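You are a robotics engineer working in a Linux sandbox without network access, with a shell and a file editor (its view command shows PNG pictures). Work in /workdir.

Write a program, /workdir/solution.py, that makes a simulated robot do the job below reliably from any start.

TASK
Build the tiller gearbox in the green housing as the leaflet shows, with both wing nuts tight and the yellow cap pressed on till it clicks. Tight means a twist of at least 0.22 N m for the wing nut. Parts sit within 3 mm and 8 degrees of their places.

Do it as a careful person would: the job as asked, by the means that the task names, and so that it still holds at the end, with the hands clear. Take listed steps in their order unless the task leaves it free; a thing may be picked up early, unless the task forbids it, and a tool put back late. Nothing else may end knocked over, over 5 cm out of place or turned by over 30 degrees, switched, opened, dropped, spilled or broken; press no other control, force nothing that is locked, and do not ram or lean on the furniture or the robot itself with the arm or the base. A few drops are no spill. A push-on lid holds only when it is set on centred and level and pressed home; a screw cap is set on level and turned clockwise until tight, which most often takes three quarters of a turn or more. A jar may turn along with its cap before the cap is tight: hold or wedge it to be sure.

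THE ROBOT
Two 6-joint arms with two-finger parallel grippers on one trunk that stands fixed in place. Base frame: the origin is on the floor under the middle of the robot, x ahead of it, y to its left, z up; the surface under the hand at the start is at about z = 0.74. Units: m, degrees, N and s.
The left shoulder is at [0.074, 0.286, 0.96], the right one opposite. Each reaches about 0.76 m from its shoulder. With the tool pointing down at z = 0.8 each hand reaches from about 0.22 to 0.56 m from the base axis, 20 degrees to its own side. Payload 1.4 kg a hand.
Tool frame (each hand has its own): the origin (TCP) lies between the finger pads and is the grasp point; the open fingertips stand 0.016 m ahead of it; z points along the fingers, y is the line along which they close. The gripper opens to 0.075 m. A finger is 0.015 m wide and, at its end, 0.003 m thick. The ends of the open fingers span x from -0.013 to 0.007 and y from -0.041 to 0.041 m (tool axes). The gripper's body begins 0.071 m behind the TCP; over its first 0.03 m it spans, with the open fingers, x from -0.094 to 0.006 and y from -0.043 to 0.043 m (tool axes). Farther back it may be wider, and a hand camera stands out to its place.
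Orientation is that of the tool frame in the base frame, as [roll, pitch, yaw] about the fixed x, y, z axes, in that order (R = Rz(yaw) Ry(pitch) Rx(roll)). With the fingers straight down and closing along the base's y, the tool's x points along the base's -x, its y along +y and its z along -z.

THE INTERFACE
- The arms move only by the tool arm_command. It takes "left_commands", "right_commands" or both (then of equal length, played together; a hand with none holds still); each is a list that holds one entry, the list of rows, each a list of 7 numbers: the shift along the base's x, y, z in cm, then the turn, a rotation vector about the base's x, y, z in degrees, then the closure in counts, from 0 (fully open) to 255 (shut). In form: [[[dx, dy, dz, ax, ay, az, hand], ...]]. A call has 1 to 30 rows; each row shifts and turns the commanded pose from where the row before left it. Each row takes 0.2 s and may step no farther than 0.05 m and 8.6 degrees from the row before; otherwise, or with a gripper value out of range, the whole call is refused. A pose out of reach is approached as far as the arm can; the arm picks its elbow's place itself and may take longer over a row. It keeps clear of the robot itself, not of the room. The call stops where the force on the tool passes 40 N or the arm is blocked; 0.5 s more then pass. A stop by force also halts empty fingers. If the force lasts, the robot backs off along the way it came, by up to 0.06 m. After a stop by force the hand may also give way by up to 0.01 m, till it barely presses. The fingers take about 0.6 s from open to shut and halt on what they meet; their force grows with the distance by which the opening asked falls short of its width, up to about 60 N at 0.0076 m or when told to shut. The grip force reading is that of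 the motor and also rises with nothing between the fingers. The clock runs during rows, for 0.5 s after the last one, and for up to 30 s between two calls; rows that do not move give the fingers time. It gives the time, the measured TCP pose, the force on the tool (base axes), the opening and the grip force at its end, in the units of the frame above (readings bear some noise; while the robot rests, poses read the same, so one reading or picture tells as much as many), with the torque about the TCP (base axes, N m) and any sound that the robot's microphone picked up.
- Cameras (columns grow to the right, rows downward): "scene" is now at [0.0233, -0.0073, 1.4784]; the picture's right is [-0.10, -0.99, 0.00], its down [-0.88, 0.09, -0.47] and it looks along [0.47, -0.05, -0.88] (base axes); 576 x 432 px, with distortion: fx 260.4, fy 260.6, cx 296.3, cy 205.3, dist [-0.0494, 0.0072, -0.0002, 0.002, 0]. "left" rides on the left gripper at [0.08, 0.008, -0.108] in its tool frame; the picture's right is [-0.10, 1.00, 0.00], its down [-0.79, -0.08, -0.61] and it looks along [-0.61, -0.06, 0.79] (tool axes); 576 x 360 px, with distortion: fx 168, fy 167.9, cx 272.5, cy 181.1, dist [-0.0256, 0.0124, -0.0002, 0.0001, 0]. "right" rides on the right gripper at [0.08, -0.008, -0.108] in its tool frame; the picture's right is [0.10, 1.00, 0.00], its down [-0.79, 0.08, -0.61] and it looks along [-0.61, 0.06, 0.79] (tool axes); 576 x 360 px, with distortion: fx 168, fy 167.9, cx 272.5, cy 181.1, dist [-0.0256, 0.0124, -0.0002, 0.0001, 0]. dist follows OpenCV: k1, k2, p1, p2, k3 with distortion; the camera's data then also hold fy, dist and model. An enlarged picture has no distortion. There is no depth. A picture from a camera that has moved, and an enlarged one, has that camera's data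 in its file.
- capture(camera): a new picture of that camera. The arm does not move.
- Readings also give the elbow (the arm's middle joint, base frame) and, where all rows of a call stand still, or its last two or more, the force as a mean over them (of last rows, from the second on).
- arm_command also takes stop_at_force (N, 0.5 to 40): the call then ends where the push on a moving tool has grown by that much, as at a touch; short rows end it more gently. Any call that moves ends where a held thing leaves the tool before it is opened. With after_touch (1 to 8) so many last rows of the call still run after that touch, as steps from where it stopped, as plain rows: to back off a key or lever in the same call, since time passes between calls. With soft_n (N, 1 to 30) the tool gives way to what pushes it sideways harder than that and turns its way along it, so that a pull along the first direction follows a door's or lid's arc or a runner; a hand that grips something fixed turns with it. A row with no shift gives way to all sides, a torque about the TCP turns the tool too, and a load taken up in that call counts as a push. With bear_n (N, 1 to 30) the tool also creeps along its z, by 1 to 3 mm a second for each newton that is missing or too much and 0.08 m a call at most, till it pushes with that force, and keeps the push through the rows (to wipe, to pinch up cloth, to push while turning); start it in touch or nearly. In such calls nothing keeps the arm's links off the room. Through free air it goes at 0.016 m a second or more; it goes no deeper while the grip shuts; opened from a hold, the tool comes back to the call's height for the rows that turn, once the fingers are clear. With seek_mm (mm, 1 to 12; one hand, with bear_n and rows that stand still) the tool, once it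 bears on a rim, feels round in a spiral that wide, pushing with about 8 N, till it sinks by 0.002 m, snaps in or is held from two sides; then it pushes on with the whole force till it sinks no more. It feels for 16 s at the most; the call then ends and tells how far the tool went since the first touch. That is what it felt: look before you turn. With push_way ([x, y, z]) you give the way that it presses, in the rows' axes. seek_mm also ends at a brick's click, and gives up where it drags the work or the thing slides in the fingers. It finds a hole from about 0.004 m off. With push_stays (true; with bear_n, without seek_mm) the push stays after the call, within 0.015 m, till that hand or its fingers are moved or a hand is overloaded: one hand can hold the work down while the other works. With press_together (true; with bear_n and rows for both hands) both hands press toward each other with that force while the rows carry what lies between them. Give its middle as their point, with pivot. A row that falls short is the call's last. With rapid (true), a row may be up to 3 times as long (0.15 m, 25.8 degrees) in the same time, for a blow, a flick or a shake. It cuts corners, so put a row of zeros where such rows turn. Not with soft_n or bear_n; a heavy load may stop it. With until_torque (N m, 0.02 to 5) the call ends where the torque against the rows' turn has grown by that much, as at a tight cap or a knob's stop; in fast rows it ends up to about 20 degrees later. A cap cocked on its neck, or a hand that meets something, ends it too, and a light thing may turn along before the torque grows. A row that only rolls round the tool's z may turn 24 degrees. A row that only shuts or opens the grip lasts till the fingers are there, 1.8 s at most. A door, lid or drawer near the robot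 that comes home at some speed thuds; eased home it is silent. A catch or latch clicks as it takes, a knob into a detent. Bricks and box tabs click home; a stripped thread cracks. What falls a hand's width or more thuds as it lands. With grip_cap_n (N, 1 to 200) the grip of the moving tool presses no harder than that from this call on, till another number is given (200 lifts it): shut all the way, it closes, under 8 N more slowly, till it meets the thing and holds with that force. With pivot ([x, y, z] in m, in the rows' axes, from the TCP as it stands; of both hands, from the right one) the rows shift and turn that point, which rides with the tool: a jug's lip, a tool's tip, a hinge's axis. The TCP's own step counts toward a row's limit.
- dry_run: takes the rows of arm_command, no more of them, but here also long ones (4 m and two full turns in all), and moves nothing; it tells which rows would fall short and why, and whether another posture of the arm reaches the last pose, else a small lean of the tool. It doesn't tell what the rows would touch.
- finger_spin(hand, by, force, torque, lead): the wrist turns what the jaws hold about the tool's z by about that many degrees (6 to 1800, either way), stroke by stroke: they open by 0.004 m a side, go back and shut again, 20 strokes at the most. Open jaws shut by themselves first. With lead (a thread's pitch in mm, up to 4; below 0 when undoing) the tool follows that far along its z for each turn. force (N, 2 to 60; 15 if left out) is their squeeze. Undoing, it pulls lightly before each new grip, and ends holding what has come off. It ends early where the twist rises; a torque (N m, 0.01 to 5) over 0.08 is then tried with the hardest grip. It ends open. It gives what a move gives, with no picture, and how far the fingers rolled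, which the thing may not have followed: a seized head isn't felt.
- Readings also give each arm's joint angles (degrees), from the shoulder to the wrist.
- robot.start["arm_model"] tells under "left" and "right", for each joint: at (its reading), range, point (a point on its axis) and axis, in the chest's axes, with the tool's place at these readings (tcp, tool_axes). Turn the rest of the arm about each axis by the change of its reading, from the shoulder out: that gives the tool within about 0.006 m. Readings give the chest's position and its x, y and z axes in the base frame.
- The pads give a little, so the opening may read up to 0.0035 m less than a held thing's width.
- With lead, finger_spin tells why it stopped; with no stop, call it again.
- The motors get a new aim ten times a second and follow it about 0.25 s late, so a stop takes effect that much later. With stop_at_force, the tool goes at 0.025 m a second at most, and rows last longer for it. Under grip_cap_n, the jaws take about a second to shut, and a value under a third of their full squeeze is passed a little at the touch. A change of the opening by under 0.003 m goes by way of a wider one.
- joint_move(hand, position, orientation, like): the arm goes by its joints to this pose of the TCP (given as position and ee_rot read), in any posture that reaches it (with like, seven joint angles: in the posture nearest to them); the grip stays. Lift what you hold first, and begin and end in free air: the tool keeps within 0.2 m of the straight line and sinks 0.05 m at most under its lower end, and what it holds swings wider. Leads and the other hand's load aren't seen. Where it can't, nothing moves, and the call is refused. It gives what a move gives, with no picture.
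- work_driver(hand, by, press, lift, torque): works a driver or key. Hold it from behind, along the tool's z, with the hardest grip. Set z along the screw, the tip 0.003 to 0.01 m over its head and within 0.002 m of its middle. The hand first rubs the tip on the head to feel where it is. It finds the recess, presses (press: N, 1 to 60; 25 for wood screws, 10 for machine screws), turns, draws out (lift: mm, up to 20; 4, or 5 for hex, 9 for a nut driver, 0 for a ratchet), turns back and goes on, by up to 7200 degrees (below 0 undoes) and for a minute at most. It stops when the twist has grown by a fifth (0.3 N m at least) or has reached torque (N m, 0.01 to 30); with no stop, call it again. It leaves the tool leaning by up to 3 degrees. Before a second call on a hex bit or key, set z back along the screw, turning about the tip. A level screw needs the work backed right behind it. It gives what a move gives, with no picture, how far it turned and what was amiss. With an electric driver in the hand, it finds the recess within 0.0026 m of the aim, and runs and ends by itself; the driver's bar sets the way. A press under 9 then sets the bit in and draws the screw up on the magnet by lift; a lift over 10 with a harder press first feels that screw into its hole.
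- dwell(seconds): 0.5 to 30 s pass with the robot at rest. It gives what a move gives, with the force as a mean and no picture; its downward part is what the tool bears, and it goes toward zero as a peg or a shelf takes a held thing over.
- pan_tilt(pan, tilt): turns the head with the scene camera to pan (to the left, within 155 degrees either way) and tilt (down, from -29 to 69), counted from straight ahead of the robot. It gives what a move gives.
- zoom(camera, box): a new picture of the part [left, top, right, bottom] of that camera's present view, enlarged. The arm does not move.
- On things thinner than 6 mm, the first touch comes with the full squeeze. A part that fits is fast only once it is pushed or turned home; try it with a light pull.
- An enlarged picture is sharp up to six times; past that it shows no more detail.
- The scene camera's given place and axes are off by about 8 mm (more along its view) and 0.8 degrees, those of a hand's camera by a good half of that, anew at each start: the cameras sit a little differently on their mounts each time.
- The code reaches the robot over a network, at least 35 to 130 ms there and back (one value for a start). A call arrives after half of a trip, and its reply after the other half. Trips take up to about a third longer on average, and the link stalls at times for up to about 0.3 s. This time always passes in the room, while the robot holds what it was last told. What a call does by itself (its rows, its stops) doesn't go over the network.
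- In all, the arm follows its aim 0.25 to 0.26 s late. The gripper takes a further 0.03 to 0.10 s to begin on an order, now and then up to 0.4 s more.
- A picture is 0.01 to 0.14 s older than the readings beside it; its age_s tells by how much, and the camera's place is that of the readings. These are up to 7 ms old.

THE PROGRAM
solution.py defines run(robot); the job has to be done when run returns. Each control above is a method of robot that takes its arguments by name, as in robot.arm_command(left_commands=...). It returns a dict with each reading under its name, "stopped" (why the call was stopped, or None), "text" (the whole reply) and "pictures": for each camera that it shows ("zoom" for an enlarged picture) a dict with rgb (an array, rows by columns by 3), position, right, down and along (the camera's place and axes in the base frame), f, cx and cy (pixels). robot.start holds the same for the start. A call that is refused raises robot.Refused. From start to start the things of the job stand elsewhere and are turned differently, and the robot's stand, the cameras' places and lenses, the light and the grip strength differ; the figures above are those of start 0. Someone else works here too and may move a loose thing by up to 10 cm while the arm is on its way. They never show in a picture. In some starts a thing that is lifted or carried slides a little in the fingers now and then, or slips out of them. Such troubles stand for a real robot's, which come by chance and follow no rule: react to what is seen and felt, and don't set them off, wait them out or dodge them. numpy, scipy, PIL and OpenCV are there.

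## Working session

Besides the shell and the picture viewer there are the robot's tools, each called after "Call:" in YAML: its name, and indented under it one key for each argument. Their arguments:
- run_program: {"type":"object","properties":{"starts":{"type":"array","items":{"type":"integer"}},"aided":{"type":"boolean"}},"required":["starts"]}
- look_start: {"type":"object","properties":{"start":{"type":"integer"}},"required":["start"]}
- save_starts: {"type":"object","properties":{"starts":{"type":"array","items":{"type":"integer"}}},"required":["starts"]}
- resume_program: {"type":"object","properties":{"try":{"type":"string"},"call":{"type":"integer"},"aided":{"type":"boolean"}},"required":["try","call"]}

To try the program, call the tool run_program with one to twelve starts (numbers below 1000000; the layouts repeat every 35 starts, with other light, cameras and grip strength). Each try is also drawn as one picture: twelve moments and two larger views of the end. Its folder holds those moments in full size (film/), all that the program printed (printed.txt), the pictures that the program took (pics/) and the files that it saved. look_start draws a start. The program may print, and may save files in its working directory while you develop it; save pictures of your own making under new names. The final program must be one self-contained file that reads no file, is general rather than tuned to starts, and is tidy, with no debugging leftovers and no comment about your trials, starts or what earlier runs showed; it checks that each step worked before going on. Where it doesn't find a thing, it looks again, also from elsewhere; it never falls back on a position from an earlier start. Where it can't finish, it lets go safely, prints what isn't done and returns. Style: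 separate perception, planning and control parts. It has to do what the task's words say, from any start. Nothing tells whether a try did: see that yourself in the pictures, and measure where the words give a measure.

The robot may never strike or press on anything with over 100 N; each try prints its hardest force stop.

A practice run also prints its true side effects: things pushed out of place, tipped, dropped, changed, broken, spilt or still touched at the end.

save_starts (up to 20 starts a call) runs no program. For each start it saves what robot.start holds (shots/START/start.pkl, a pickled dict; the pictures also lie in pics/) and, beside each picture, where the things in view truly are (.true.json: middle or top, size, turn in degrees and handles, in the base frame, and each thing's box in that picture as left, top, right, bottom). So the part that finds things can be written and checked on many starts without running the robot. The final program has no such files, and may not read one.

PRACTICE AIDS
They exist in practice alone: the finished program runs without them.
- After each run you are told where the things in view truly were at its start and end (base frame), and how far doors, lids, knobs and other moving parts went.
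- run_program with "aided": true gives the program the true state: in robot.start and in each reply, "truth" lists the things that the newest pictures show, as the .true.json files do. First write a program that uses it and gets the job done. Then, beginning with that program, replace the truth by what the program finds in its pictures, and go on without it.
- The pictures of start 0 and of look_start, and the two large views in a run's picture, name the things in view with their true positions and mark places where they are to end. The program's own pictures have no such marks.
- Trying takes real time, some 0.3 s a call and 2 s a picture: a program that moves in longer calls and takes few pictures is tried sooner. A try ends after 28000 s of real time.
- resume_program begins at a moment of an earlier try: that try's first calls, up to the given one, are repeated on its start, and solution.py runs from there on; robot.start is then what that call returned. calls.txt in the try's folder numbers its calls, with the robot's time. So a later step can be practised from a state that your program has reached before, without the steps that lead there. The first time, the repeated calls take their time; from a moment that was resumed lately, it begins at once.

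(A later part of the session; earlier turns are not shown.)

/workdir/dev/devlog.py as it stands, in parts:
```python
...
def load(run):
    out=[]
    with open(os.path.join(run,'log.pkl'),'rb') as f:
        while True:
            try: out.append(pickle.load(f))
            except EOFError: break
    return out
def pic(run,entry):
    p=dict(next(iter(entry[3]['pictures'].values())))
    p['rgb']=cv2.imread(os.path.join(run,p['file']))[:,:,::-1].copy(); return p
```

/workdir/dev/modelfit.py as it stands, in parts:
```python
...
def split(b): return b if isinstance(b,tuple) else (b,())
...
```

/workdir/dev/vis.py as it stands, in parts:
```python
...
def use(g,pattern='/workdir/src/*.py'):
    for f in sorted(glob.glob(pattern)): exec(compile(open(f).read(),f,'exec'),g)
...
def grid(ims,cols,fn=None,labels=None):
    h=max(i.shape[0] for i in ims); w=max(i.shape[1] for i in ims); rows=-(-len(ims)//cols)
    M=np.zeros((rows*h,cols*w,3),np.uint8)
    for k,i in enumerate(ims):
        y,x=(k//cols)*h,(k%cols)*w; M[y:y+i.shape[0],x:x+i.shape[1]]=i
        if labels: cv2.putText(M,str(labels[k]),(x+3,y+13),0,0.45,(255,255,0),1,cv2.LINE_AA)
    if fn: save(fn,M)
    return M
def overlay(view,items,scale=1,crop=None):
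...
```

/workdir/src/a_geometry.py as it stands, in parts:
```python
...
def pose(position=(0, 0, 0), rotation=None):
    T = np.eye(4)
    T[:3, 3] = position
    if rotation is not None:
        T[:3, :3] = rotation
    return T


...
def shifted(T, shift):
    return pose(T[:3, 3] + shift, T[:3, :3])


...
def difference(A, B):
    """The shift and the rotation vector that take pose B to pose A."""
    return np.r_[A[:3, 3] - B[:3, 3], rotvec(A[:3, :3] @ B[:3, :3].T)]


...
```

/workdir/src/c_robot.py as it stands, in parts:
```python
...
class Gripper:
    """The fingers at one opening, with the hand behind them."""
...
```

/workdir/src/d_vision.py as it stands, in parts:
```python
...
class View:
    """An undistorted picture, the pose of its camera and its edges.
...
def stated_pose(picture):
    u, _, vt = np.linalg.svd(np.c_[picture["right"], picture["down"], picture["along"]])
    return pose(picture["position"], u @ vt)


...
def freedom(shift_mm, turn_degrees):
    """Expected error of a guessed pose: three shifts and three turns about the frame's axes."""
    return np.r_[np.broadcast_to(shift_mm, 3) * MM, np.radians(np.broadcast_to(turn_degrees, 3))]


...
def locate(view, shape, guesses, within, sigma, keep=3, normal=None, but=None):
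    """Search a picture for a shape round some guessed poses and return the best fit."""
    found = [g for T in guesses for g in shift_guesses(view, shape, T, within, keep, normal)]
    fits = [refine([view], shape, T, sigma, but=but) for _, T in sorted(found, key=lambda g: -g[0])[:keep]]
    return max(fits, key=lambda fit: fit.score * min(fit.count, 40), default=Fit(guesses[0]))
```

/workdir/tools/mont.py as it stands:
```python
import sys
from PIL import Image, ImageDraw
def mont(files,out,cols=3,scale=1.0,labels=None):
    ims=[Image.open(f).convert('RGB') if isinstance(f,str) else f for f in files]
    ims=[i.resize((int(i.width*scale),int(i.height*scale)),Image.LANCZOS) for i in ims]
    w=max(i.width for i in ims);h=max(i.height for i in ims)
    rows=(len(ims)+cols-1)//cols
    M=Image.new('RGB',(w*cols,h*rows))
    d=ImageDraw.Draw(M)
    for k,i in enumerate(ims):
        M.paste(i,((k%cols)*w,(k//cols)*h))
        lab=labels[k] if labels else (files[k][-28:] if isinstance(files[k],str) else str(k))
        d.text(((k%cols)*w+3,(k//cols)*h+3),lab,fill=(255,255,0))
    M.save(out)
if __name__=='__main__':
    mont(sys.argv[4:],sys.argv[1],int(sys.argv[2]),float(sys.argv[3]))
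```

```bash
cd /workdir; rm -f view/*; ls runs/039_start19/my | head -20 | tr '\n' ' '; sed -n 1,12p runs/039_start19/out.txt | cut -c1-200; grep -n "" runs/039_start19/out.txt | sed -n '/PLAN middle/,+8p' | head -12 | cut -c1-200; cd runs/039_start19; python3 /workdir/tools/mont.py /workdir/view/a.png 3 0.9 my/000[3-6]*.png dbg/0084.jpg dbg/0111.jpg dbg/0058.jpg dbg/0062.jpg
```

```text
0000_left.png 0000_right.png 0000_scene.png 0003_left.png 0006_right.png 0008_scene.png 0009_scene.png 0010_scene.png 0011_scene.png 0012_scene.png 0013_scene.png 0014_scene.png 0015_scene.png 0016_scene.png 0017_scene.png 0018_scene.png 0019_scene.png 0020_scene.png 0021_scene.png 0022_scene.png   13   20s housing [0.367 0.026 0.74 ] -90.3 leaflet 0.72 [0.074 0.301 0.131] 3
  30   83s stock gasket 0.73 [0.249 0.326 0.758] t0; cover 0.68 [0.441 0.301 0.762] t1; dowel 0.68 [ 0.204 -0.08   0.752] t1; double gear 0.65 [ 0.292 -0.21   0.782] t1; bush 0.65 [0.255 0.022 0.751] 
  32   95s fix 0.79 1107 [ 8.1 -5.7  1.7 -1.3 -1.7  4.4] [0.22 0.25 0.56 0.38 0.41 0.18]
  34   98s fix 0.83 884 [ 2.6 -0.4  1.7 -0.3 -0.1  0.1] [0.27 0.27 0.5  0.21 0.24 0.16]
  36  100s fix 0.81 829 [ 3.4  0.6 -0.5  0.2 -0.4  0.2] [0.12 0.34 0.6  0.27 0.32 0.13]
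  38  123s scanned [0.437 0.095 0.75 ] ['wing nut']
  41  135s fix 0.82 1064 [ 0.8 16.5 13.4  2.2 -2.1 -0.2] [0.22 0.24 0.5  0.33 0.39 0.17]
  43  139s fix 0.83 850 [ 3.3 -3.4  0.6  0.3 -0.2 -0.3] [0.27 0.31 0.51 0.21 0.25 0.17]
  45  144s fix 0.78 827 [ 8.4  1.6 -0.5  0.4  0.1 -0.1] [0.13 0.38 0.6  0.29 0.32 0.14]
  47  169s scanned [ 0.436 -0.045  0.75 ] ['wing nut']
  50  189s scanned [ 0.578 -0.253  0.75 ] ['wing nut']
  53  203s scanned [0.582 0.163 0.75 ] ['wing nut']
39:  80  259s PLAN middle bush right cost 0.7 bush [ 0.528 -0.165  0.751] lean 1 
40:  84  265s find bush 0.76 310 [ 1.   4.6 -0.3  0.6  0.4 -0. ]
41:  85  267s settle [ 0.5 -0.4  0.6]
42:  86  267s gripped 0.0 of 25.6
43:  87  268s TROUBLE middle bush the fingers missed the bush
44: 106  339s stock gasket 0.72 [0.249 0.326 0.758] t0; cover 0.68 [0.441 0.301 0.762] t1; dowel 0.69 [ 0.204 -0.08   0.752] t1; double gear 0.65 [ 0.292 -0.21   0.782] t1; wing nut 0.62 [0.527 0.031 
45: 108  351s confirm bush [ 0.528 -0.165  0.751] t1 0.50 0.70
46: 108  351s scanned [ 0.528 -0.165  0.751] []
47: 108  353s PLAN middle bush right cost 2.5 bush [ 0.528 -0.165  0.751] lean 11 
56: 136  458s PLAN middle bush right cost 3.3 bush [ 0.528 -0.165  0.751] lean 6 
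57: 138  465s find bush 0.70 310 [-9.7  7.9 -1.8  0.2  0.3 -0. ]
58: 140  468s find bush 0.70 307 [0.1 1.3 2.2 0.5 0.  0. ]
```

View /workdir/view/a.png

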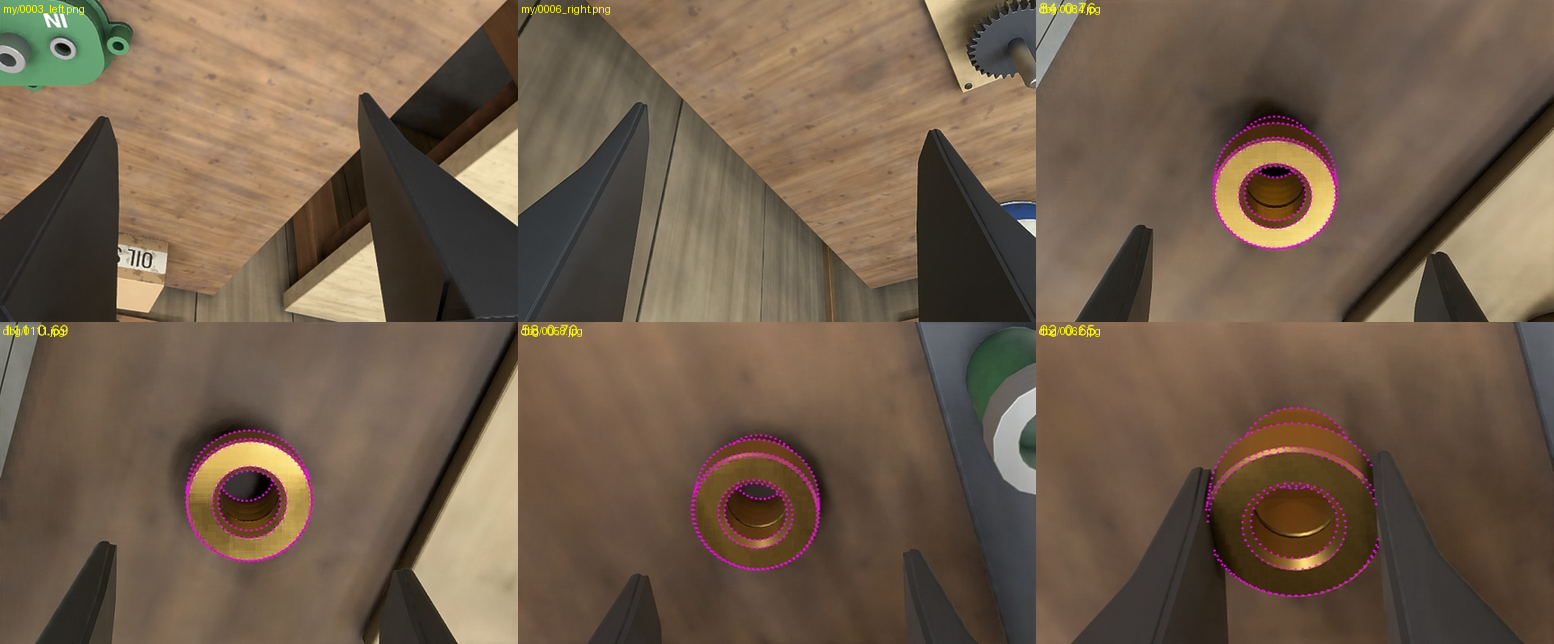

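```bash
cd /workdir; cat dev/vis.py | head -60; cat src/d_vision.py
```

```text
import sys,glob,numpy as np,cv2,json
sys.path.insert(0,'/workdir/dev'); sys.path.insert(0,'/workdir/tools')
from devlog import load,pic
np.set_printoptions(precision=3,suppress=True,linewidth=200)
def source(pattern='/workdir/src/*.py'):
    return ''.join(open(f).read() for f in sorted(glob.glob(pattern)))
def use(g,pattern='/workdir/src/*.py'):
    for f in sorted(glob.glob(pattern)): exec(compile(open(f).read(),f,'exec'),g)
def rectify(p,z,x0,x1,y0,y1,res):
    """top view: rows = -x, cols = -y"""
    X,Y=np.meshgrid(np.arange(x1,x0,-res),np.arange(y1,y0,-res),indexing='ij')
    d=np.dstack([X,Y,np.full_like(X,z)])-p['position']
    w=d@p['along']; u=d@p['right']/w*p['f']+p['cx']; v=d@p['down']/w*p['f']+p['cy']
    return cv2.remap(p['rgb'],u.astype('f'),v.astype('f'),cv2.INTER_CUBIC)
def save(fn,rgb): cv2.imwrite(fn,np.ascontiguousarray(rgb[:,:,::-1]))
def grid(ims,cols,fn=None,labels=None):
    h=max(i.shape[0] for i in ims); w=max(i.shape[1] for i in ims); rows=-(-len(ims)//cols)
    M=np.zeros((rows*h,cols*w,3),np.uint8)
    for k,i in enumerate(ims):
        y,x=(k//cols)*h,(k%cols)*w; M[y:y+i.shape[0],x:x+i.shape[1]]=i
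        if labels: cv2.putText(M,str(labels[k]),(x+3,y+13),0,0.45,(255,255,0),1,cv2.LINE_AA)
    if fn: save(fn,M)
    return M
def overlay(view,items,scale=1,crop=None):
    im=cv2.resize(view.rgb,None,fx=scale,fy=scale,interpolation=cv2.INTER_CUBIC) if scale!=1 else view.rgb.copy()
    cols=[(255,0,255),(0,255,255),(255,0,0),(0,255,0),(0,0,255),(255,255,0)]
    allp=[]
    for k,(shape,T) in enumerate(items):
        _,px,_=view.edges_of(shape,T,T); allp.append(px)
        for u,v in px: cv2.circle(im,(int(((u+.5)*scale-.5)*16),int(((v+.5)*scale-.5)*16)),10,cols[k%6],-1,cv2.LINE_AA,4)
    if crop is not None and len(allp[0]):
        c=((allp[0].min(0)+allp[0].max(0))/2*scale).astype(int); w,h=crop
        x=int(np.clip(c[0]-w//2,0,max(im.shape[1]-w,0))); y=int(np.clip(c[1]-h//2,0,max(im.shape[0]-h,0))); im=im[y:y+h,x:x+w]
    return im


# ======================================================================================
# Perception: fitting shapes to pictures
# ======================================================================================

class View:
    """An undistorted picture, the pose of its camera and its edges.

    mask: where edges count. wood: the table's tint in this camera; if it is given, fits also go by colour.
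    """

    BINS = 8

    def __init__(self, picture, camera_pose=None, mask=None, wood=None):
        self.picture, self.rgb = picture, np.ascontiguousarray(picture["rgb"], np.uint8)
        self.f, self.centre = picture["f"], np.array([picture["cx"], picture["cy"]])
        self.size = np.array(self.rgb.shape[1::-1])
        self.pose = stated_pose(picture) if camera_pose is None else camera_pose
        self.mask, self.wood = np.ones(self.rgb.shape[:2], np.float32) if mask is None else mask, wood
        self.smooth = cv2.GaussianBlur(self.rgb.astype(np.float32), (0, 0), 0.9)
        tone = np.sqrt(self.smooth * (110 / max(np.median(self.smooth), 50)) + 12) * 22
        self.gx = cv2.Sobel(tone, cv2.CV_32F, 1, 0, scale=1 / 8) * self.mask[..., None]
        self.gy = cv2.Sobel(tone, cv2.CV_32F, 0, 1, scale=1 / 8) * self.mask[..., None]
        self.blockers = []
        self._maps = {}

    def reduced(self, factor):
        """The same view with fewer pixels."""
        if factor < 1.3:
            return self
        if ("reduced", factor) not in self._maps:
            rgb, mask = (cv2.resize(a, None, fx=1 / factor, fy=1 / factor, interpolation=cv2.INTER_AREA) for a in (self.rgb, self.mask))
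            cx, cy = (self.centre + 0.5) / factor - 0.5
            self._maps["reduced", factor] = View(dict(rgb=rgb, f=self.f / factor, cx=cx, cy=cy), self.pose, mask ** 2, self.wood)
        small = self._maps["reduced", factor]
        small.pose, small.blockers = self.pose, self.blockers
        return small

    def for_parts(self, things=()):
        """The same view for a search by edges and colour, without the edges of some known things."""
        mask = np.ones(self.rgb.shape[:2], np.uint8)
        for thing in things:
            _, pixels, normals = self.edges_of(thing.shape, thing.T, thing.T)
            along = normals[:, ::-1] * [1, -1] * 0.6 * thing.shape.step * self.scale_at(thing.middle)
            cv2.polylines(mask, np.round(np.stack([pixels - along, pixels + along], 1)).astype(np.int32), False, 0, 4)
        view = View(self.picture, self.pose, cv2.GaussianBlur(mask.astype(np.float32), (0, 0), 1), self.picture["wood"])
        view.blockers = self.blockers
        return view

    @property
    def eye(self):
        return self.pose[:3, 3]

    def project(self, points):
        p = apply(inv(self.pose), points)
        return p[..., :2] / np.maximum(p[..., 2:], 1e-3) * self.f + self.centre

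    def rays(self, pixels):
        d = (np.asarray(pixels, float) - self.centre) / self.f
        return np.concatenate([d, np.ones(d.shape[:-1] + (1,))], -1) @ self.pose[:3, :3].T

    def on_level(self, pixels, z):
        rays = self.rays(pixels)
        return self.eye + rays * ((z - self.eye[2]) / rays[..., 2:])

    def inside(self, pixels, margin=3):
        return np.all((pixels > margin) & (pixels < self.size - 1 - margin), axis=-1)

    def scale_at(self, point):
        """Pixels per metre."""
        return self.f / max(apply(inv(self.pose), point)[2], 0.02)

    def sees(self, points, but=None):
        """Which points lie in the picture and behind none of the known things."""
        seen = self.inside(self.project(points)) & (apply(inv(self.pose), points)[:, 2] > 0.02)
        if not seen.any():
            return seen
        middle = points.mean(0)
        spread, sight = np.linalg.norm(points - middle, axis=1).max(), self.eye - middle
        for shape, T in self.blockers:
            offset = apply(T, shape.middle) - middle
            aside = np.linalg.norm(offset - sight * np.clip(offset @ sight / (sight @ sight), 0, 1))
            if T is not but and aside < spread + shape.reach and seen.any():
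                back = inv(T)
                seen[seen] = ~shape.hides(apply(back, points[seen]), apply(back, self.eye))
        return seen

    def edges_of(self, shape, T, but=None, hidden=True):
        """Edge points of a posed shape, their pixels and normals; with hidden, less those behind other things."""
        points, tangents = shape.edges(apply(inv(T), self.eye))
        points, tangents = apply(T, points), tangents @ T[:3, :3].T
        seen = self.sees(points, but) if hidden else np.ones(len(points), bool)
        points, tangents = points[seen], tangents[seen]
        pixels = self.project(points)
        along = self.project(points + tangents * 0.1 * MM) - pixels
        along /= np.maximum(np.linalg.norm(along, axis=1, keepdims=True), 1e-9)
        return points, pixels, np.c_[-along[:, 1], along[:, 0]]

    def paint(self, colour):
        """How clearly each pixel has a colour, from 0 to 1."""
        if colour not in self._maps:
            red, green = np.moveaxis(tint(self.smooth) - self.wood, -1, 0)
            shares = {"yellow": (green - 0.07) / 0.1, "red": (red - green - 0.12) / 0.15, "green": (green - red - 0.28) / 0.15,
                      "steel": np.minimum((-red - 0.08) / 0.12, (0.42 + red - green) / 0.08)}
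            self._maps[colour] = shares[colour].clip(0, 1).astype(np.float32)
        return self._maps[colour]

    def painted(self, shape, T):
        """A factor for a fit's score that tells whether the colours are those of the shape."""
        points = [] if self.wood is None else shape.patches(T, self.eye)
        pixels = self.project(points[self.sees(points + 3 * MM * unit(self.eye - T[:3, 3]))]).astype(np.float32) if len(points) else []
        if len(pixels) < 3:
            return 1.0
        share = cv2.remap(self.paint(shape.colour), pixels[:, None], None, cv2.INTER_LINEAR).mean()
        factor = min(1.0, 0.15 + 1.4 * share if shape.colour == "red" else 0.55 + 0.75 * share)
        return factor * self.gleam(T) if shape is DOWEL.shape else factor

    def gleam(self, T):
        """A factor above 1 for a dowel that shows the bright stripe which it has where it lies on its side."""
        axis, middle = T[:3, 2], apply(T, DOWEL.shape.middle)
        across, along = np.arange(-8, 8.1, 0.5), np.arange(-18, 19)
        grid = middle + MM * (across[:, None, None] * unit(np.cross(axis, middle - self.eye)) + along[:, None] * axis)
        blue = cv2.remap(self.smooth[..., 2], self.project(grid).astype(np.float32), None, cv2.INTER_LINEAR, None, cv2.BORDER_REPLICATE)
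        stripe = blue[np.abs(across) < 4].max(0)
        around = max(np.median(blue[:4]), np.median(blue[-4:]), stripe[:3].min(), stripe[-3:].min(), 1)
        return 1 + 0.4 * np.clip(np.percentile(stripe[np.abs(along) < 8], 20) / around - 1.2, 0, 1)

    def edge_candidates(self, pixels, normals, span, keep=4):
        """Offsets along each normal at which an edge runs the right way, and how clear each one is."""
        offsets = np.arange(-span - 1, span + 2)
        tangents = np.c_[normals[:, 1], -normals[:, 0]]
        line = pixels[:, None] + offsets[None, :, None] * normals[:, None]
        gx = gy = 0
        for side in (-1.5, 0, 1.5):
            where = (line + side * tangents[:, None]).astype(np.float32)
            gx = gx + cv2.remap(self.gx, where, None, cv2.INTER_LINEAR) / 3
            gy = gy + cv2.remap(self.gy, where, None, cv2.INTER_LINEAR) / 3
        nx, ny = normals[:, 0, None, None], normals[:, 1, None, None]
        across = np.linalg.norm(gx * nx + gy * ny, axis=2)
        along = np.linalg.norm(gx * ny - gy * nx, axis=2)
        before, here, after = across[:, :-2], across[:, 1:-1], across[:, 2:]
        peak = (here >= before) & (here > after)
        strength = np.where(peak, np.maximum(here - 1.5 * along[:, 1:-1], 0), 0)
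        place = offsets[1:-1] + np.clip(0.5 * (after - before) / np.maximum(2 * here - before - after, 1e-6), -1, 1)
        best = np.argsort(-strength, axis=1)[:, :keep]
        return np.take_along_axis(place, best, 1), clearness(np.take_along_axis(strength, best, 1))

    def edge_map(self):
        """How clear an edge is at each pixel, and the direction across it."""
        if "edges" not in self._maps:
            xx, xy, yy = (self.gx ** 2).sum(2), (self.gx * self.gy).sum(2), (self.gy ** 2).sum(2)
            strength = np.sqrt(np.hypot(xx - yy, 2 * xy))
            ridge = np.maximum(strength - 0.75 * cv2.GaussianBlur(strength, (0, 0), 2.5), 0)
            self._maps["edges"] = clearness(2.5 * ridge), 0.5 * np.arctan2(2 * xy, xx - yy)
        return self._maps["edges"]

    def direction_maps(self, shrink):
        """For each edge direction, how clearly such an edge passes near each pixel of the shrunk picture."""
        if shrink not in self._maps:
            clear, direction = self.edge_map()
            maps = []
            for k in range(self.BINS):
                agree = np.clip(2 * np.cos(2 * (direction - k * np.pi / self.BINS)) - 0.85, 0, 1)
                spread = cv2.dilate((clear * agree).astype(np.float32), np.ones((2 * (shrink // 2) + 1,) * 2))
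                maps.append(cv2.GaussianBlur(spread, (0, 0), 0.55 * shrink)[::shrink, ::shrink])
            maps = np.array(maps)
            self._maps[shrink] = maps - np.array([cv2.blur(m, (11, 11)) for m in maps]) * 0.7
        return self._maps[shrink]

    def shift_scores(self, shape, T, pixels, normals, span, shrink):
        """How well a shape's edge points and colour match at each shift of up to span pixels, in steps of shrink."""
        maps, n = self.direction_maps(shrink), int(np.ceil(span / shrink))
        bins = np.round(np.arctan2(normals[:, 1], normals[:, 0]) / np.pi * self.BINS).astype(int) % self.BINS
        scores = mean_round(maps, pixels / shrink, bins, n)
        if self.wood is not None:
            patches = self.project(shape.patches(T, self.eye))
            patches = patches[::1 + len(patches) // 80]
            scores += 0.25 * mean_round(self.paint(shape.colour)[None, ::shrink, ::shrink], patches / shrink, np.zeros(len(patches), int), n)
        return scores


def mean_round(maps, pixels, layers, n):
    """The mean of the squares that reach n pixels round each pixel, taken from its layer of the maps."""
    height, width = maps.shape[1:]
    total = np.zeros((2 * n + 1, 2 * n + 1), np.float32)
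    for (u, v), k in zip(np.round(pixels).astype(int).tolist(), layers.tolist()):
        u0, u1, v0, v1 = max(u - n, 0), min(u + n + 1, width), max(v - n, 0), min(v + n + 1, height)
        if u0 < u1 and v0 < v1:
            total[v0 - v + n:v1 - v + n, u0 - u + n:u1 - u + n] += maps[k, v0:v1, u0:u1]
    return total / max(len(pixels), 8)


def tint(rgb):
    """The logarithms of red and of green over blue."""
    return np.log((rgb[..., :2] + 4.0) / (rgb[..., 2:] + 4.0))


def wood_tint(picture):
    """The tint of the table in a wide picture that shows it."""
    view = View(picture)
    pixels = view.project([(x, y, TABLE_Z) for x in np.arange(0.2, 0.66, 0.01) for y in np.arange(-0.55, 0.5, 0.01)])
    u, v = pixels[view.inside(pixels)].astype(int).T
    tints = tint(view.smooth[v, u])
    return np.median(tints[tints[:, 0] > np.percentile(tints[:, 0], 85) - 0.15], axis=0)


def stated_pose(picture):
    u, _, vt = np.linalg.svd(np.c_[picture["right"], picture["down"], picture["along"]])
    return pose(picture["position"], u @ vt)


def clearness(strength):
    """Edge strength squashed to 0..1, with grain and wood pattern near 0."""
    excess = np.maximum(strength - 1.2, 0)
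    return excess / (excess + 2.5)


def uncrowded(pixels):
    """A weight for each pixel, such that those that fall together count as one."""
    _, cell, count = np.unique(np.round(pixels / 2) @ [1, 4096], return_inverse=True, return_counts=True)
    return 1 / count[cell]


def share_found(normals, weights, found):
    """The share of the expected edges that were found; edges of one direction do not make up for those of another."""
    expected, met = (normals.T @ (normals * w[:, None]) for w in (weights, weights * found))
    return float(np.sqrt(max(np.linalg.det(met), 0) / (np.linalg.det(expected) + 1)))


class Fit:
    """A pose found in pictures, the share of the expected edges that were there, and its covariance."""

    def __init__(self, T, score=0.0, count=0, doubt=np.eye(6)):
        self.T, self.score, self.count, self.doubt = T, score, count, doubt


def freedom(shift_mm, turn_degrees):
    """Expected error of a guessed pose: three shifts and three turns about the frame's axes."""
    return np.r_[np.broadcast_to(shift_mm, 3) * MM, np.radians(np.broadcast_to(turn_degrees, 3))]


def refine(views, shape, T, sigma, spans=(6, 3, 2), guess=None, but=None):
    """Move a posed shape until its edges lie on edges of the pictures; sigma ties it to the guess."""
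    guess = T if guess is None else guess
    tie = np.diag(1 / sigma ** 2)
    score, count, information = 0.0, 0, tie
    for span in spans:
        middle = apply(T, shape.middle)
        rows, places, clears, shares, ways = [], [], [], [], []
        for view in views:
            points, pixels, normals = view.edges_of(shape, T, but)
            if len(points):
                place, clear = view.edge_candidates(pixels, normals, span)
                p = apply(inv(view.pose), points)
                slope = np.c_[normals, -(normals * p[:, :2]).sum(1) / p[:, 2]] * view.f / p[:, 2:]
                slope = slope @ view.pose[:3, :3].T
                rows.append(np.c_[slope, np.cross(points - middle, slope)])
                places.append(place)
                clears.append(clear)
                shares.append(uncrowded(pixels))
                ways.append(normals)
        if sum(map(len, rows)) < 10:
            return Fit(T)
        J, place, clear = np.vstack(rows), np.vstack(places), np.vstack(clears)
        off = np.r_[middle - apply(guess, shape.middle), rotvec(T[:3, :3] @ guess[:3, :3].T)]
        step, index = np.zeros(6), np.arange(len(J))
        for width in np.geomspace(span * 0.7, max(span * 0.3, 0.8), 6):
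            miss = place - (J @ step)[:, None]
            weights = clear / (1 + (miss / width) ** 2) ** 2
            best = weights.argmax(1)
            weight = weights[index, best] * 0.5 / width ** 2
            information = J.T @ (J * weight[:, None]) + tie
            step = np.linalg.solve(information, J.T @ (weight * place[index, best]) - tie @ off)
        miss = place - (J @ step)[:, None]
        found = np.max(clear * np.exp(-(miss / 1.3) ** 2), axis=1)
        score, count = share_found(np.vstack(ways), np.concatenate(shares), found), len(J)
        T = shifted(turned_about(T, middle, rot(step[3:])), step[:3])
    return Fit(T, score * views[0].painted(shape, T), count, 16 * np.linalg.inv(information))


def shift_guesses(view, shape, T, within, keep=3, normal=None, most=250):
    """The best placements of a shape shifted by up to `within` in a plane, square to the view if none is given."""
    points, pixels, normals = view.edges_of(shape, T, hidden=False)
    if len(points) < 10:
        return []
    middle = points.mean(0)
    scale = view.scale_at(middle)
    shrink = int(np.clip(round(scale * 0.7 * MM), 1, 4))
    thin = max(1, len(points) // most)
    scores = view.shift_scores(shape, T, pixels[::thin], normals[::thin], within * scale, shrink)
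    peaks = np.argwhere(scores == ndimage.maximum_filter(scores, 5))
    peaks = peaks[np.argsort(-scores[tuple(peaks.T)])[:keep]]
    normal = unit(middle - view.eye) if normal is None else normal
    guesses = []
    for v, u in peaks:
        ray = view.rays(view.project(middle) + (np.array([u, v]) - len(scores) // 2) * shrink)
        target = view.eye + ray * ((middle - view.eye) @ normal) / (ray @ normal)
        guesses.append((float(scores[v, u]), shifted(T, target - middle)))
    return guesses


def locate(view, shape, guesses, within, sigma, keep=3, normal=None, but=None):
    """Search a picture for a shape round some guessed poses and return the best fit."""
    found = [g for T in guesses for g in shift_guesses(view, shape, T, within, keep, normal)]
    fits = [refine([view], shape, T, sigma, but=but) for _, T in sorted(found, key=lambda g: -g[0])[:keep]]
    return max(fits, key=lambda fit: fit.score * min(fit.count, 40), default=Fit(guesses[0]))
```

```bash
cd /workdir; cat dev/devlog.py | head -50; ls runs | tr '\n' ' '; ls runs/039_start19
```

```text
"""Logging proxy for development runs."""
import pickle, os, time, cv2, numpy as np
class Logged:
    def __init__(s, robot):
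        s._r=robot; s.Refused=robot.Refused; s.start=robot.start; s.n=0
        os.makedirs('my',exist_ok=True); s.f=open('log.pkl','wb'); s._save('start',{},robot.start)
    def _save(s,name,kw,r,dt=0):
        q=dict(r); q['pictures']={}
        for c,p in r.get('pictures',{}).items():
            fn=f'my/{s.n:04d}_{kw.get("camera",c)}.png'
            cv2.imwrite(fn,np.ascontiguousarray(p['rgb'][:,:,::-1]),[cv2.IMWRITE_PNG_COMPRESSION,1])
            q['pictures'][c]={**{k:v for k,v in p.items() if k!='rgb'},'file':fn}
        pickle.dump((s.n,name,kw,q,dt),s.f); s.f.flush()
    def __getattr__(s,name):
        fn=getattr(s._r,name)
        def call(**kw):
            t=time.time(); r=fn(**kw); s.n+=1; s._save(name,kw,r,time.time()-t); return r
        return call
def load(run):
    out=[]
    with open(os.path.join(run,'log.pkl'),'rb') as f:
        while True:
            try: out.append(pickle.load(f))
            except EOFError: break
    return out
def pic(run,entry):
    p=dict(next(iter(entry[3]['pictures'].values())))
    p['rgb']=cv2.imread(os.path.join(run,p['file']))[:,:,::-1].copy(); return p
002_start0 003_start11 003_start15 003_start18 003_start2 003_start4 003_start5 004_start0 005_start0 006_start0 006_start13 006_start7 007_start0 007_start1 007_start10 007_start11 007_start2 007_start3 007_start4 007_start5 007_start6 007_start7 007_start8 007_start9 008_start0 009_start0 010_start0 011_start0 012_start0 013_start0 014_start0 015_start3 016_start3 017_start3 018_start3 019_start3 020_start1 020_start5 021_start1 022_start1 023_start1 024_start3 025_start2 026_start12 026_start13 026_start14 026_start15 026_start16 026_start17 026_start18 026_start19 026_start39 026_start46 027_start11 028_start18 029_start4 030_start18 030_start4 031_start1 031_start18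 031_start2 032_start19 032_start7 033_start7 034_start3 035_start3 036_start3 037_start38 038_start3 039_start19 calls.txt
dbg
film
film.png
log.pkl
my
out.txt
pics
printed.txt
solution.py
src.txt
```

```bash
cd /workdir; cat > dev/t18.py <<'E'
from vis import *
use(globals())
def cal_pics():
    for run in sorted(glob.glob('/workdir/runs/0[23]*_start*')):
        try: L=load(run)
        except Exception: continue
        for k,e in enumerate(L[:8]):
            if e[1]=='zoom' and e[2]['camera']!='scene' and L[k-1][1]=='dwell':
                side=e[2]['camera']; r=L[k-1][3]
                read=pose(r[side+'_position'],Rotation.from_euler('xyz',r[side+'_ee_rot'],degrees=True).as_matrix())
                p=pic(run,e); yield run[14:],side,p,inv(read)@stated_pose(p),r[side+'_gripper_width']
if __name__=='__main__':
  ims=[];seen=set()
  for name,side,p,mount,w in cal_pics():
    if (name.split('_')[1],side) in seen and name[:3]!='039': continue
    seen.add((name.split('_')[1],side))
    view,fingers=View(p,mount),Gripper(w)
    fit=locate(view,fingers,[shifted(np.eye(4),mount[:3,2]*d*MM) for d in (-6,0,6)],0.012,freedom(5,0.4),keep=4)
    d=difference(fit.T,np.eye(4)); print(name,side,'%.2f'%fit.score,fit.count,(mount[:3,:3].T@d[:3]*1e3).round(1),np.degrees(d[3:]).round(1))
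    if name[:3]=='039' or fit.score<0.55: ims.append(overlay(view,[(fingers,fit.T),(fingers,np.eye(4))]))
  grid(ims,3,'/workdir/view/a.png')
E
rm -f view/*; python3 dev/t18.py
```

```text
020_start1 left 0.94 242 [0.9 1.2 0.5] [ 0.1 -0.4  0. ]
020_start1 right 0.77 242 [3.6 2.2 2.3] [ 0.4 -0.1 -0.3]
020_start5 left 0.92 242 [ 0.4  3.8 -6.2] [ 0.2 -0.5 -0.1]
020_start5 right 0.87 242 [-0.5  5.5 -6.7] [-0.3 -0.4 -0.1]
024_start3 left 0.81 242 [-2.4 -0.7 -3.5] [-0.2 -0.1 -0.2]
024_start3 right 0.92 238 [-6.2 -1.5 -2.8] [ 0.2 -0.3  0.4]
025_start2 left 0.90 242 [-5.2  3.  -0.1] [ 0.1 -0.1 -0.1]
025_start2 right 0.90 242 [1.7 3.  5.6] [ 0.2 -0.6 -0.2]
027_start11 left 0.74 242 [-3.3 -0.4 -1.7] [ 0.2 -0.2  0. ]
027_start11 right 0.89 242 [ 1.4 -0.2  0. ] [-0.3 -0.1  0.1]
028_start18 left 0.91 242 [-2.2  4.8 13.4] [-0.1 -0.1  0.1]
028_start18 right 0.91 242 [ 2.2 -1.7 -0.3] [-0.2 -0.1  0.1]
029_start4 left 0.92 242 [-2.1  0.3 -4.3] [ 0.3 -0.5 -0.3]
029_start4 right 0.90 229 [ -3.6  -3.1 -15.2] [ 0.  -0.4  0.4]
032_start19 left 0.85 242 [-8.3 -3.6  2.9] [ 0.6 -0.6  0.2]
032_start19 right 0.48 242 [ 0.3  1.4 -5.7] [ 0.   0.4 -0.2]
032_start7 left 0.95 242 [ 2.  -1.2 -5.1] [-0.1  0.  -0.3]
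032_start7 right 0.87 242 [-1.1  2.8 -1.5] [ 0.2 -0.4  0.1]
037_start38 left 0.85 242 [-2.4 -1.3 -8.9] [-0.4 -0.1 -0.3]
037_start38 right 0.92 242 [-2.5  2.6  2.5] [ 0.2 -0.7 -0.3]
039_start19 left 0.85 242 [-8.3 -3.6  2.9] [ 0.6 -0.6  0.2]
039_start19 right 0.49 242 [ 5.8  1.7 -2. ] [-0.2  0.4  0.6]
```

```bash
cd /workdir; sed -i 's/for d in (-6,0,6)\],0.012,freedom(5,0.4),keep=4/for d in range(-28,29,4)],0.018,freedom(8,0.5),keep=6/' dev/t18.py; rm -f view/*; time python3 dev/t18.py
```

```text
020_start1 left 0.95 242 [0.9 1.2 0.5] [ 0.2 -0.5  0. ]
020_start1 right 0.77 242 [3.6 2.2 2.3] [ 0.4 -0.2 -0.3]
020_start5 left 0.92 242 [ 0.4  3.8 -6.2] [ 0.2 -0.5 -0.1]
020_start5 right 0.87 242 [-0.5  5.6 -6.7] [-0.3 -0.5 -0.2]
024_start3 left 0.82 242 [-2.4 -0.7 -3.5] [-0.2 -0.1 -0.3]
024_start3 right 0.92 238 [-6.1 -1.5 -2.8] [ 0.3 -0.3  0.5]
025_start2 left 0.90 242 [-5.2  3.  -0.1] [ 0.1 -0.1 -0.1]
025_start2 right 0.90 242 [1.7 3.  5.6] [ 0.2 -0.6 -0.3]
027_start11 left 0.74 242 [-3.3 -0.4 -1.7] [ 0.2 -0.3  0.1]
027_start11 right 0.90 242 [ 1.4 -0.2  0. ] [-0.3 -0.1  0.1]
028_start18 left 0.91 242 [-2.2  4.8 13.4] [-0.1 -0.2  0.1]
028_start18 right 0.91 242 [ 2.2 -1.7 -0.3] [-0.2 -0.1  0.1]
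029_start4 left 0.92 242 [-2.1  0.4 -4.3] [ 0.3 -0.5 -0.4]
029_start4 right 0.92 228 [ -3.6  -3.1 -15.2] [ 0.  -0.5  0.4]
032_start19 left 0.85 242 [-8.2 -3.6  2.9] [ 0.7 -0.6  0.3]
032_start19 right 0.91 237 [  2.5   2.9 -13.7] [-0.1 -0.2  0.4]
032_start7 left 0.95 242 [ 2.  -1.2 -5.1] [-0.1  0.  -0.4]
032_start7 right 0.87 242 [-1.1  2.8 -1.5] [ 0.2 -0.4  0.1]
037_start38 left 0.85 242 [-2.5 -1.3 -8.9] [-0.4 -0.1 -0.3]
037_start38 right 0.92 242 [-2.5  2.6  2.5] [ 0.2 -0.7 -0.3]
039_start19 left 0.85 242 [-8.2 -3.6  2.9] [ 0.7 -0.6  0.3]
039_start19 right 0.91 237 [  2.3   3.  -13.3] [-0.1 -0.2  0.4]
real	0m11.076s
user	0m9.592s
sys	0m0.183s
```

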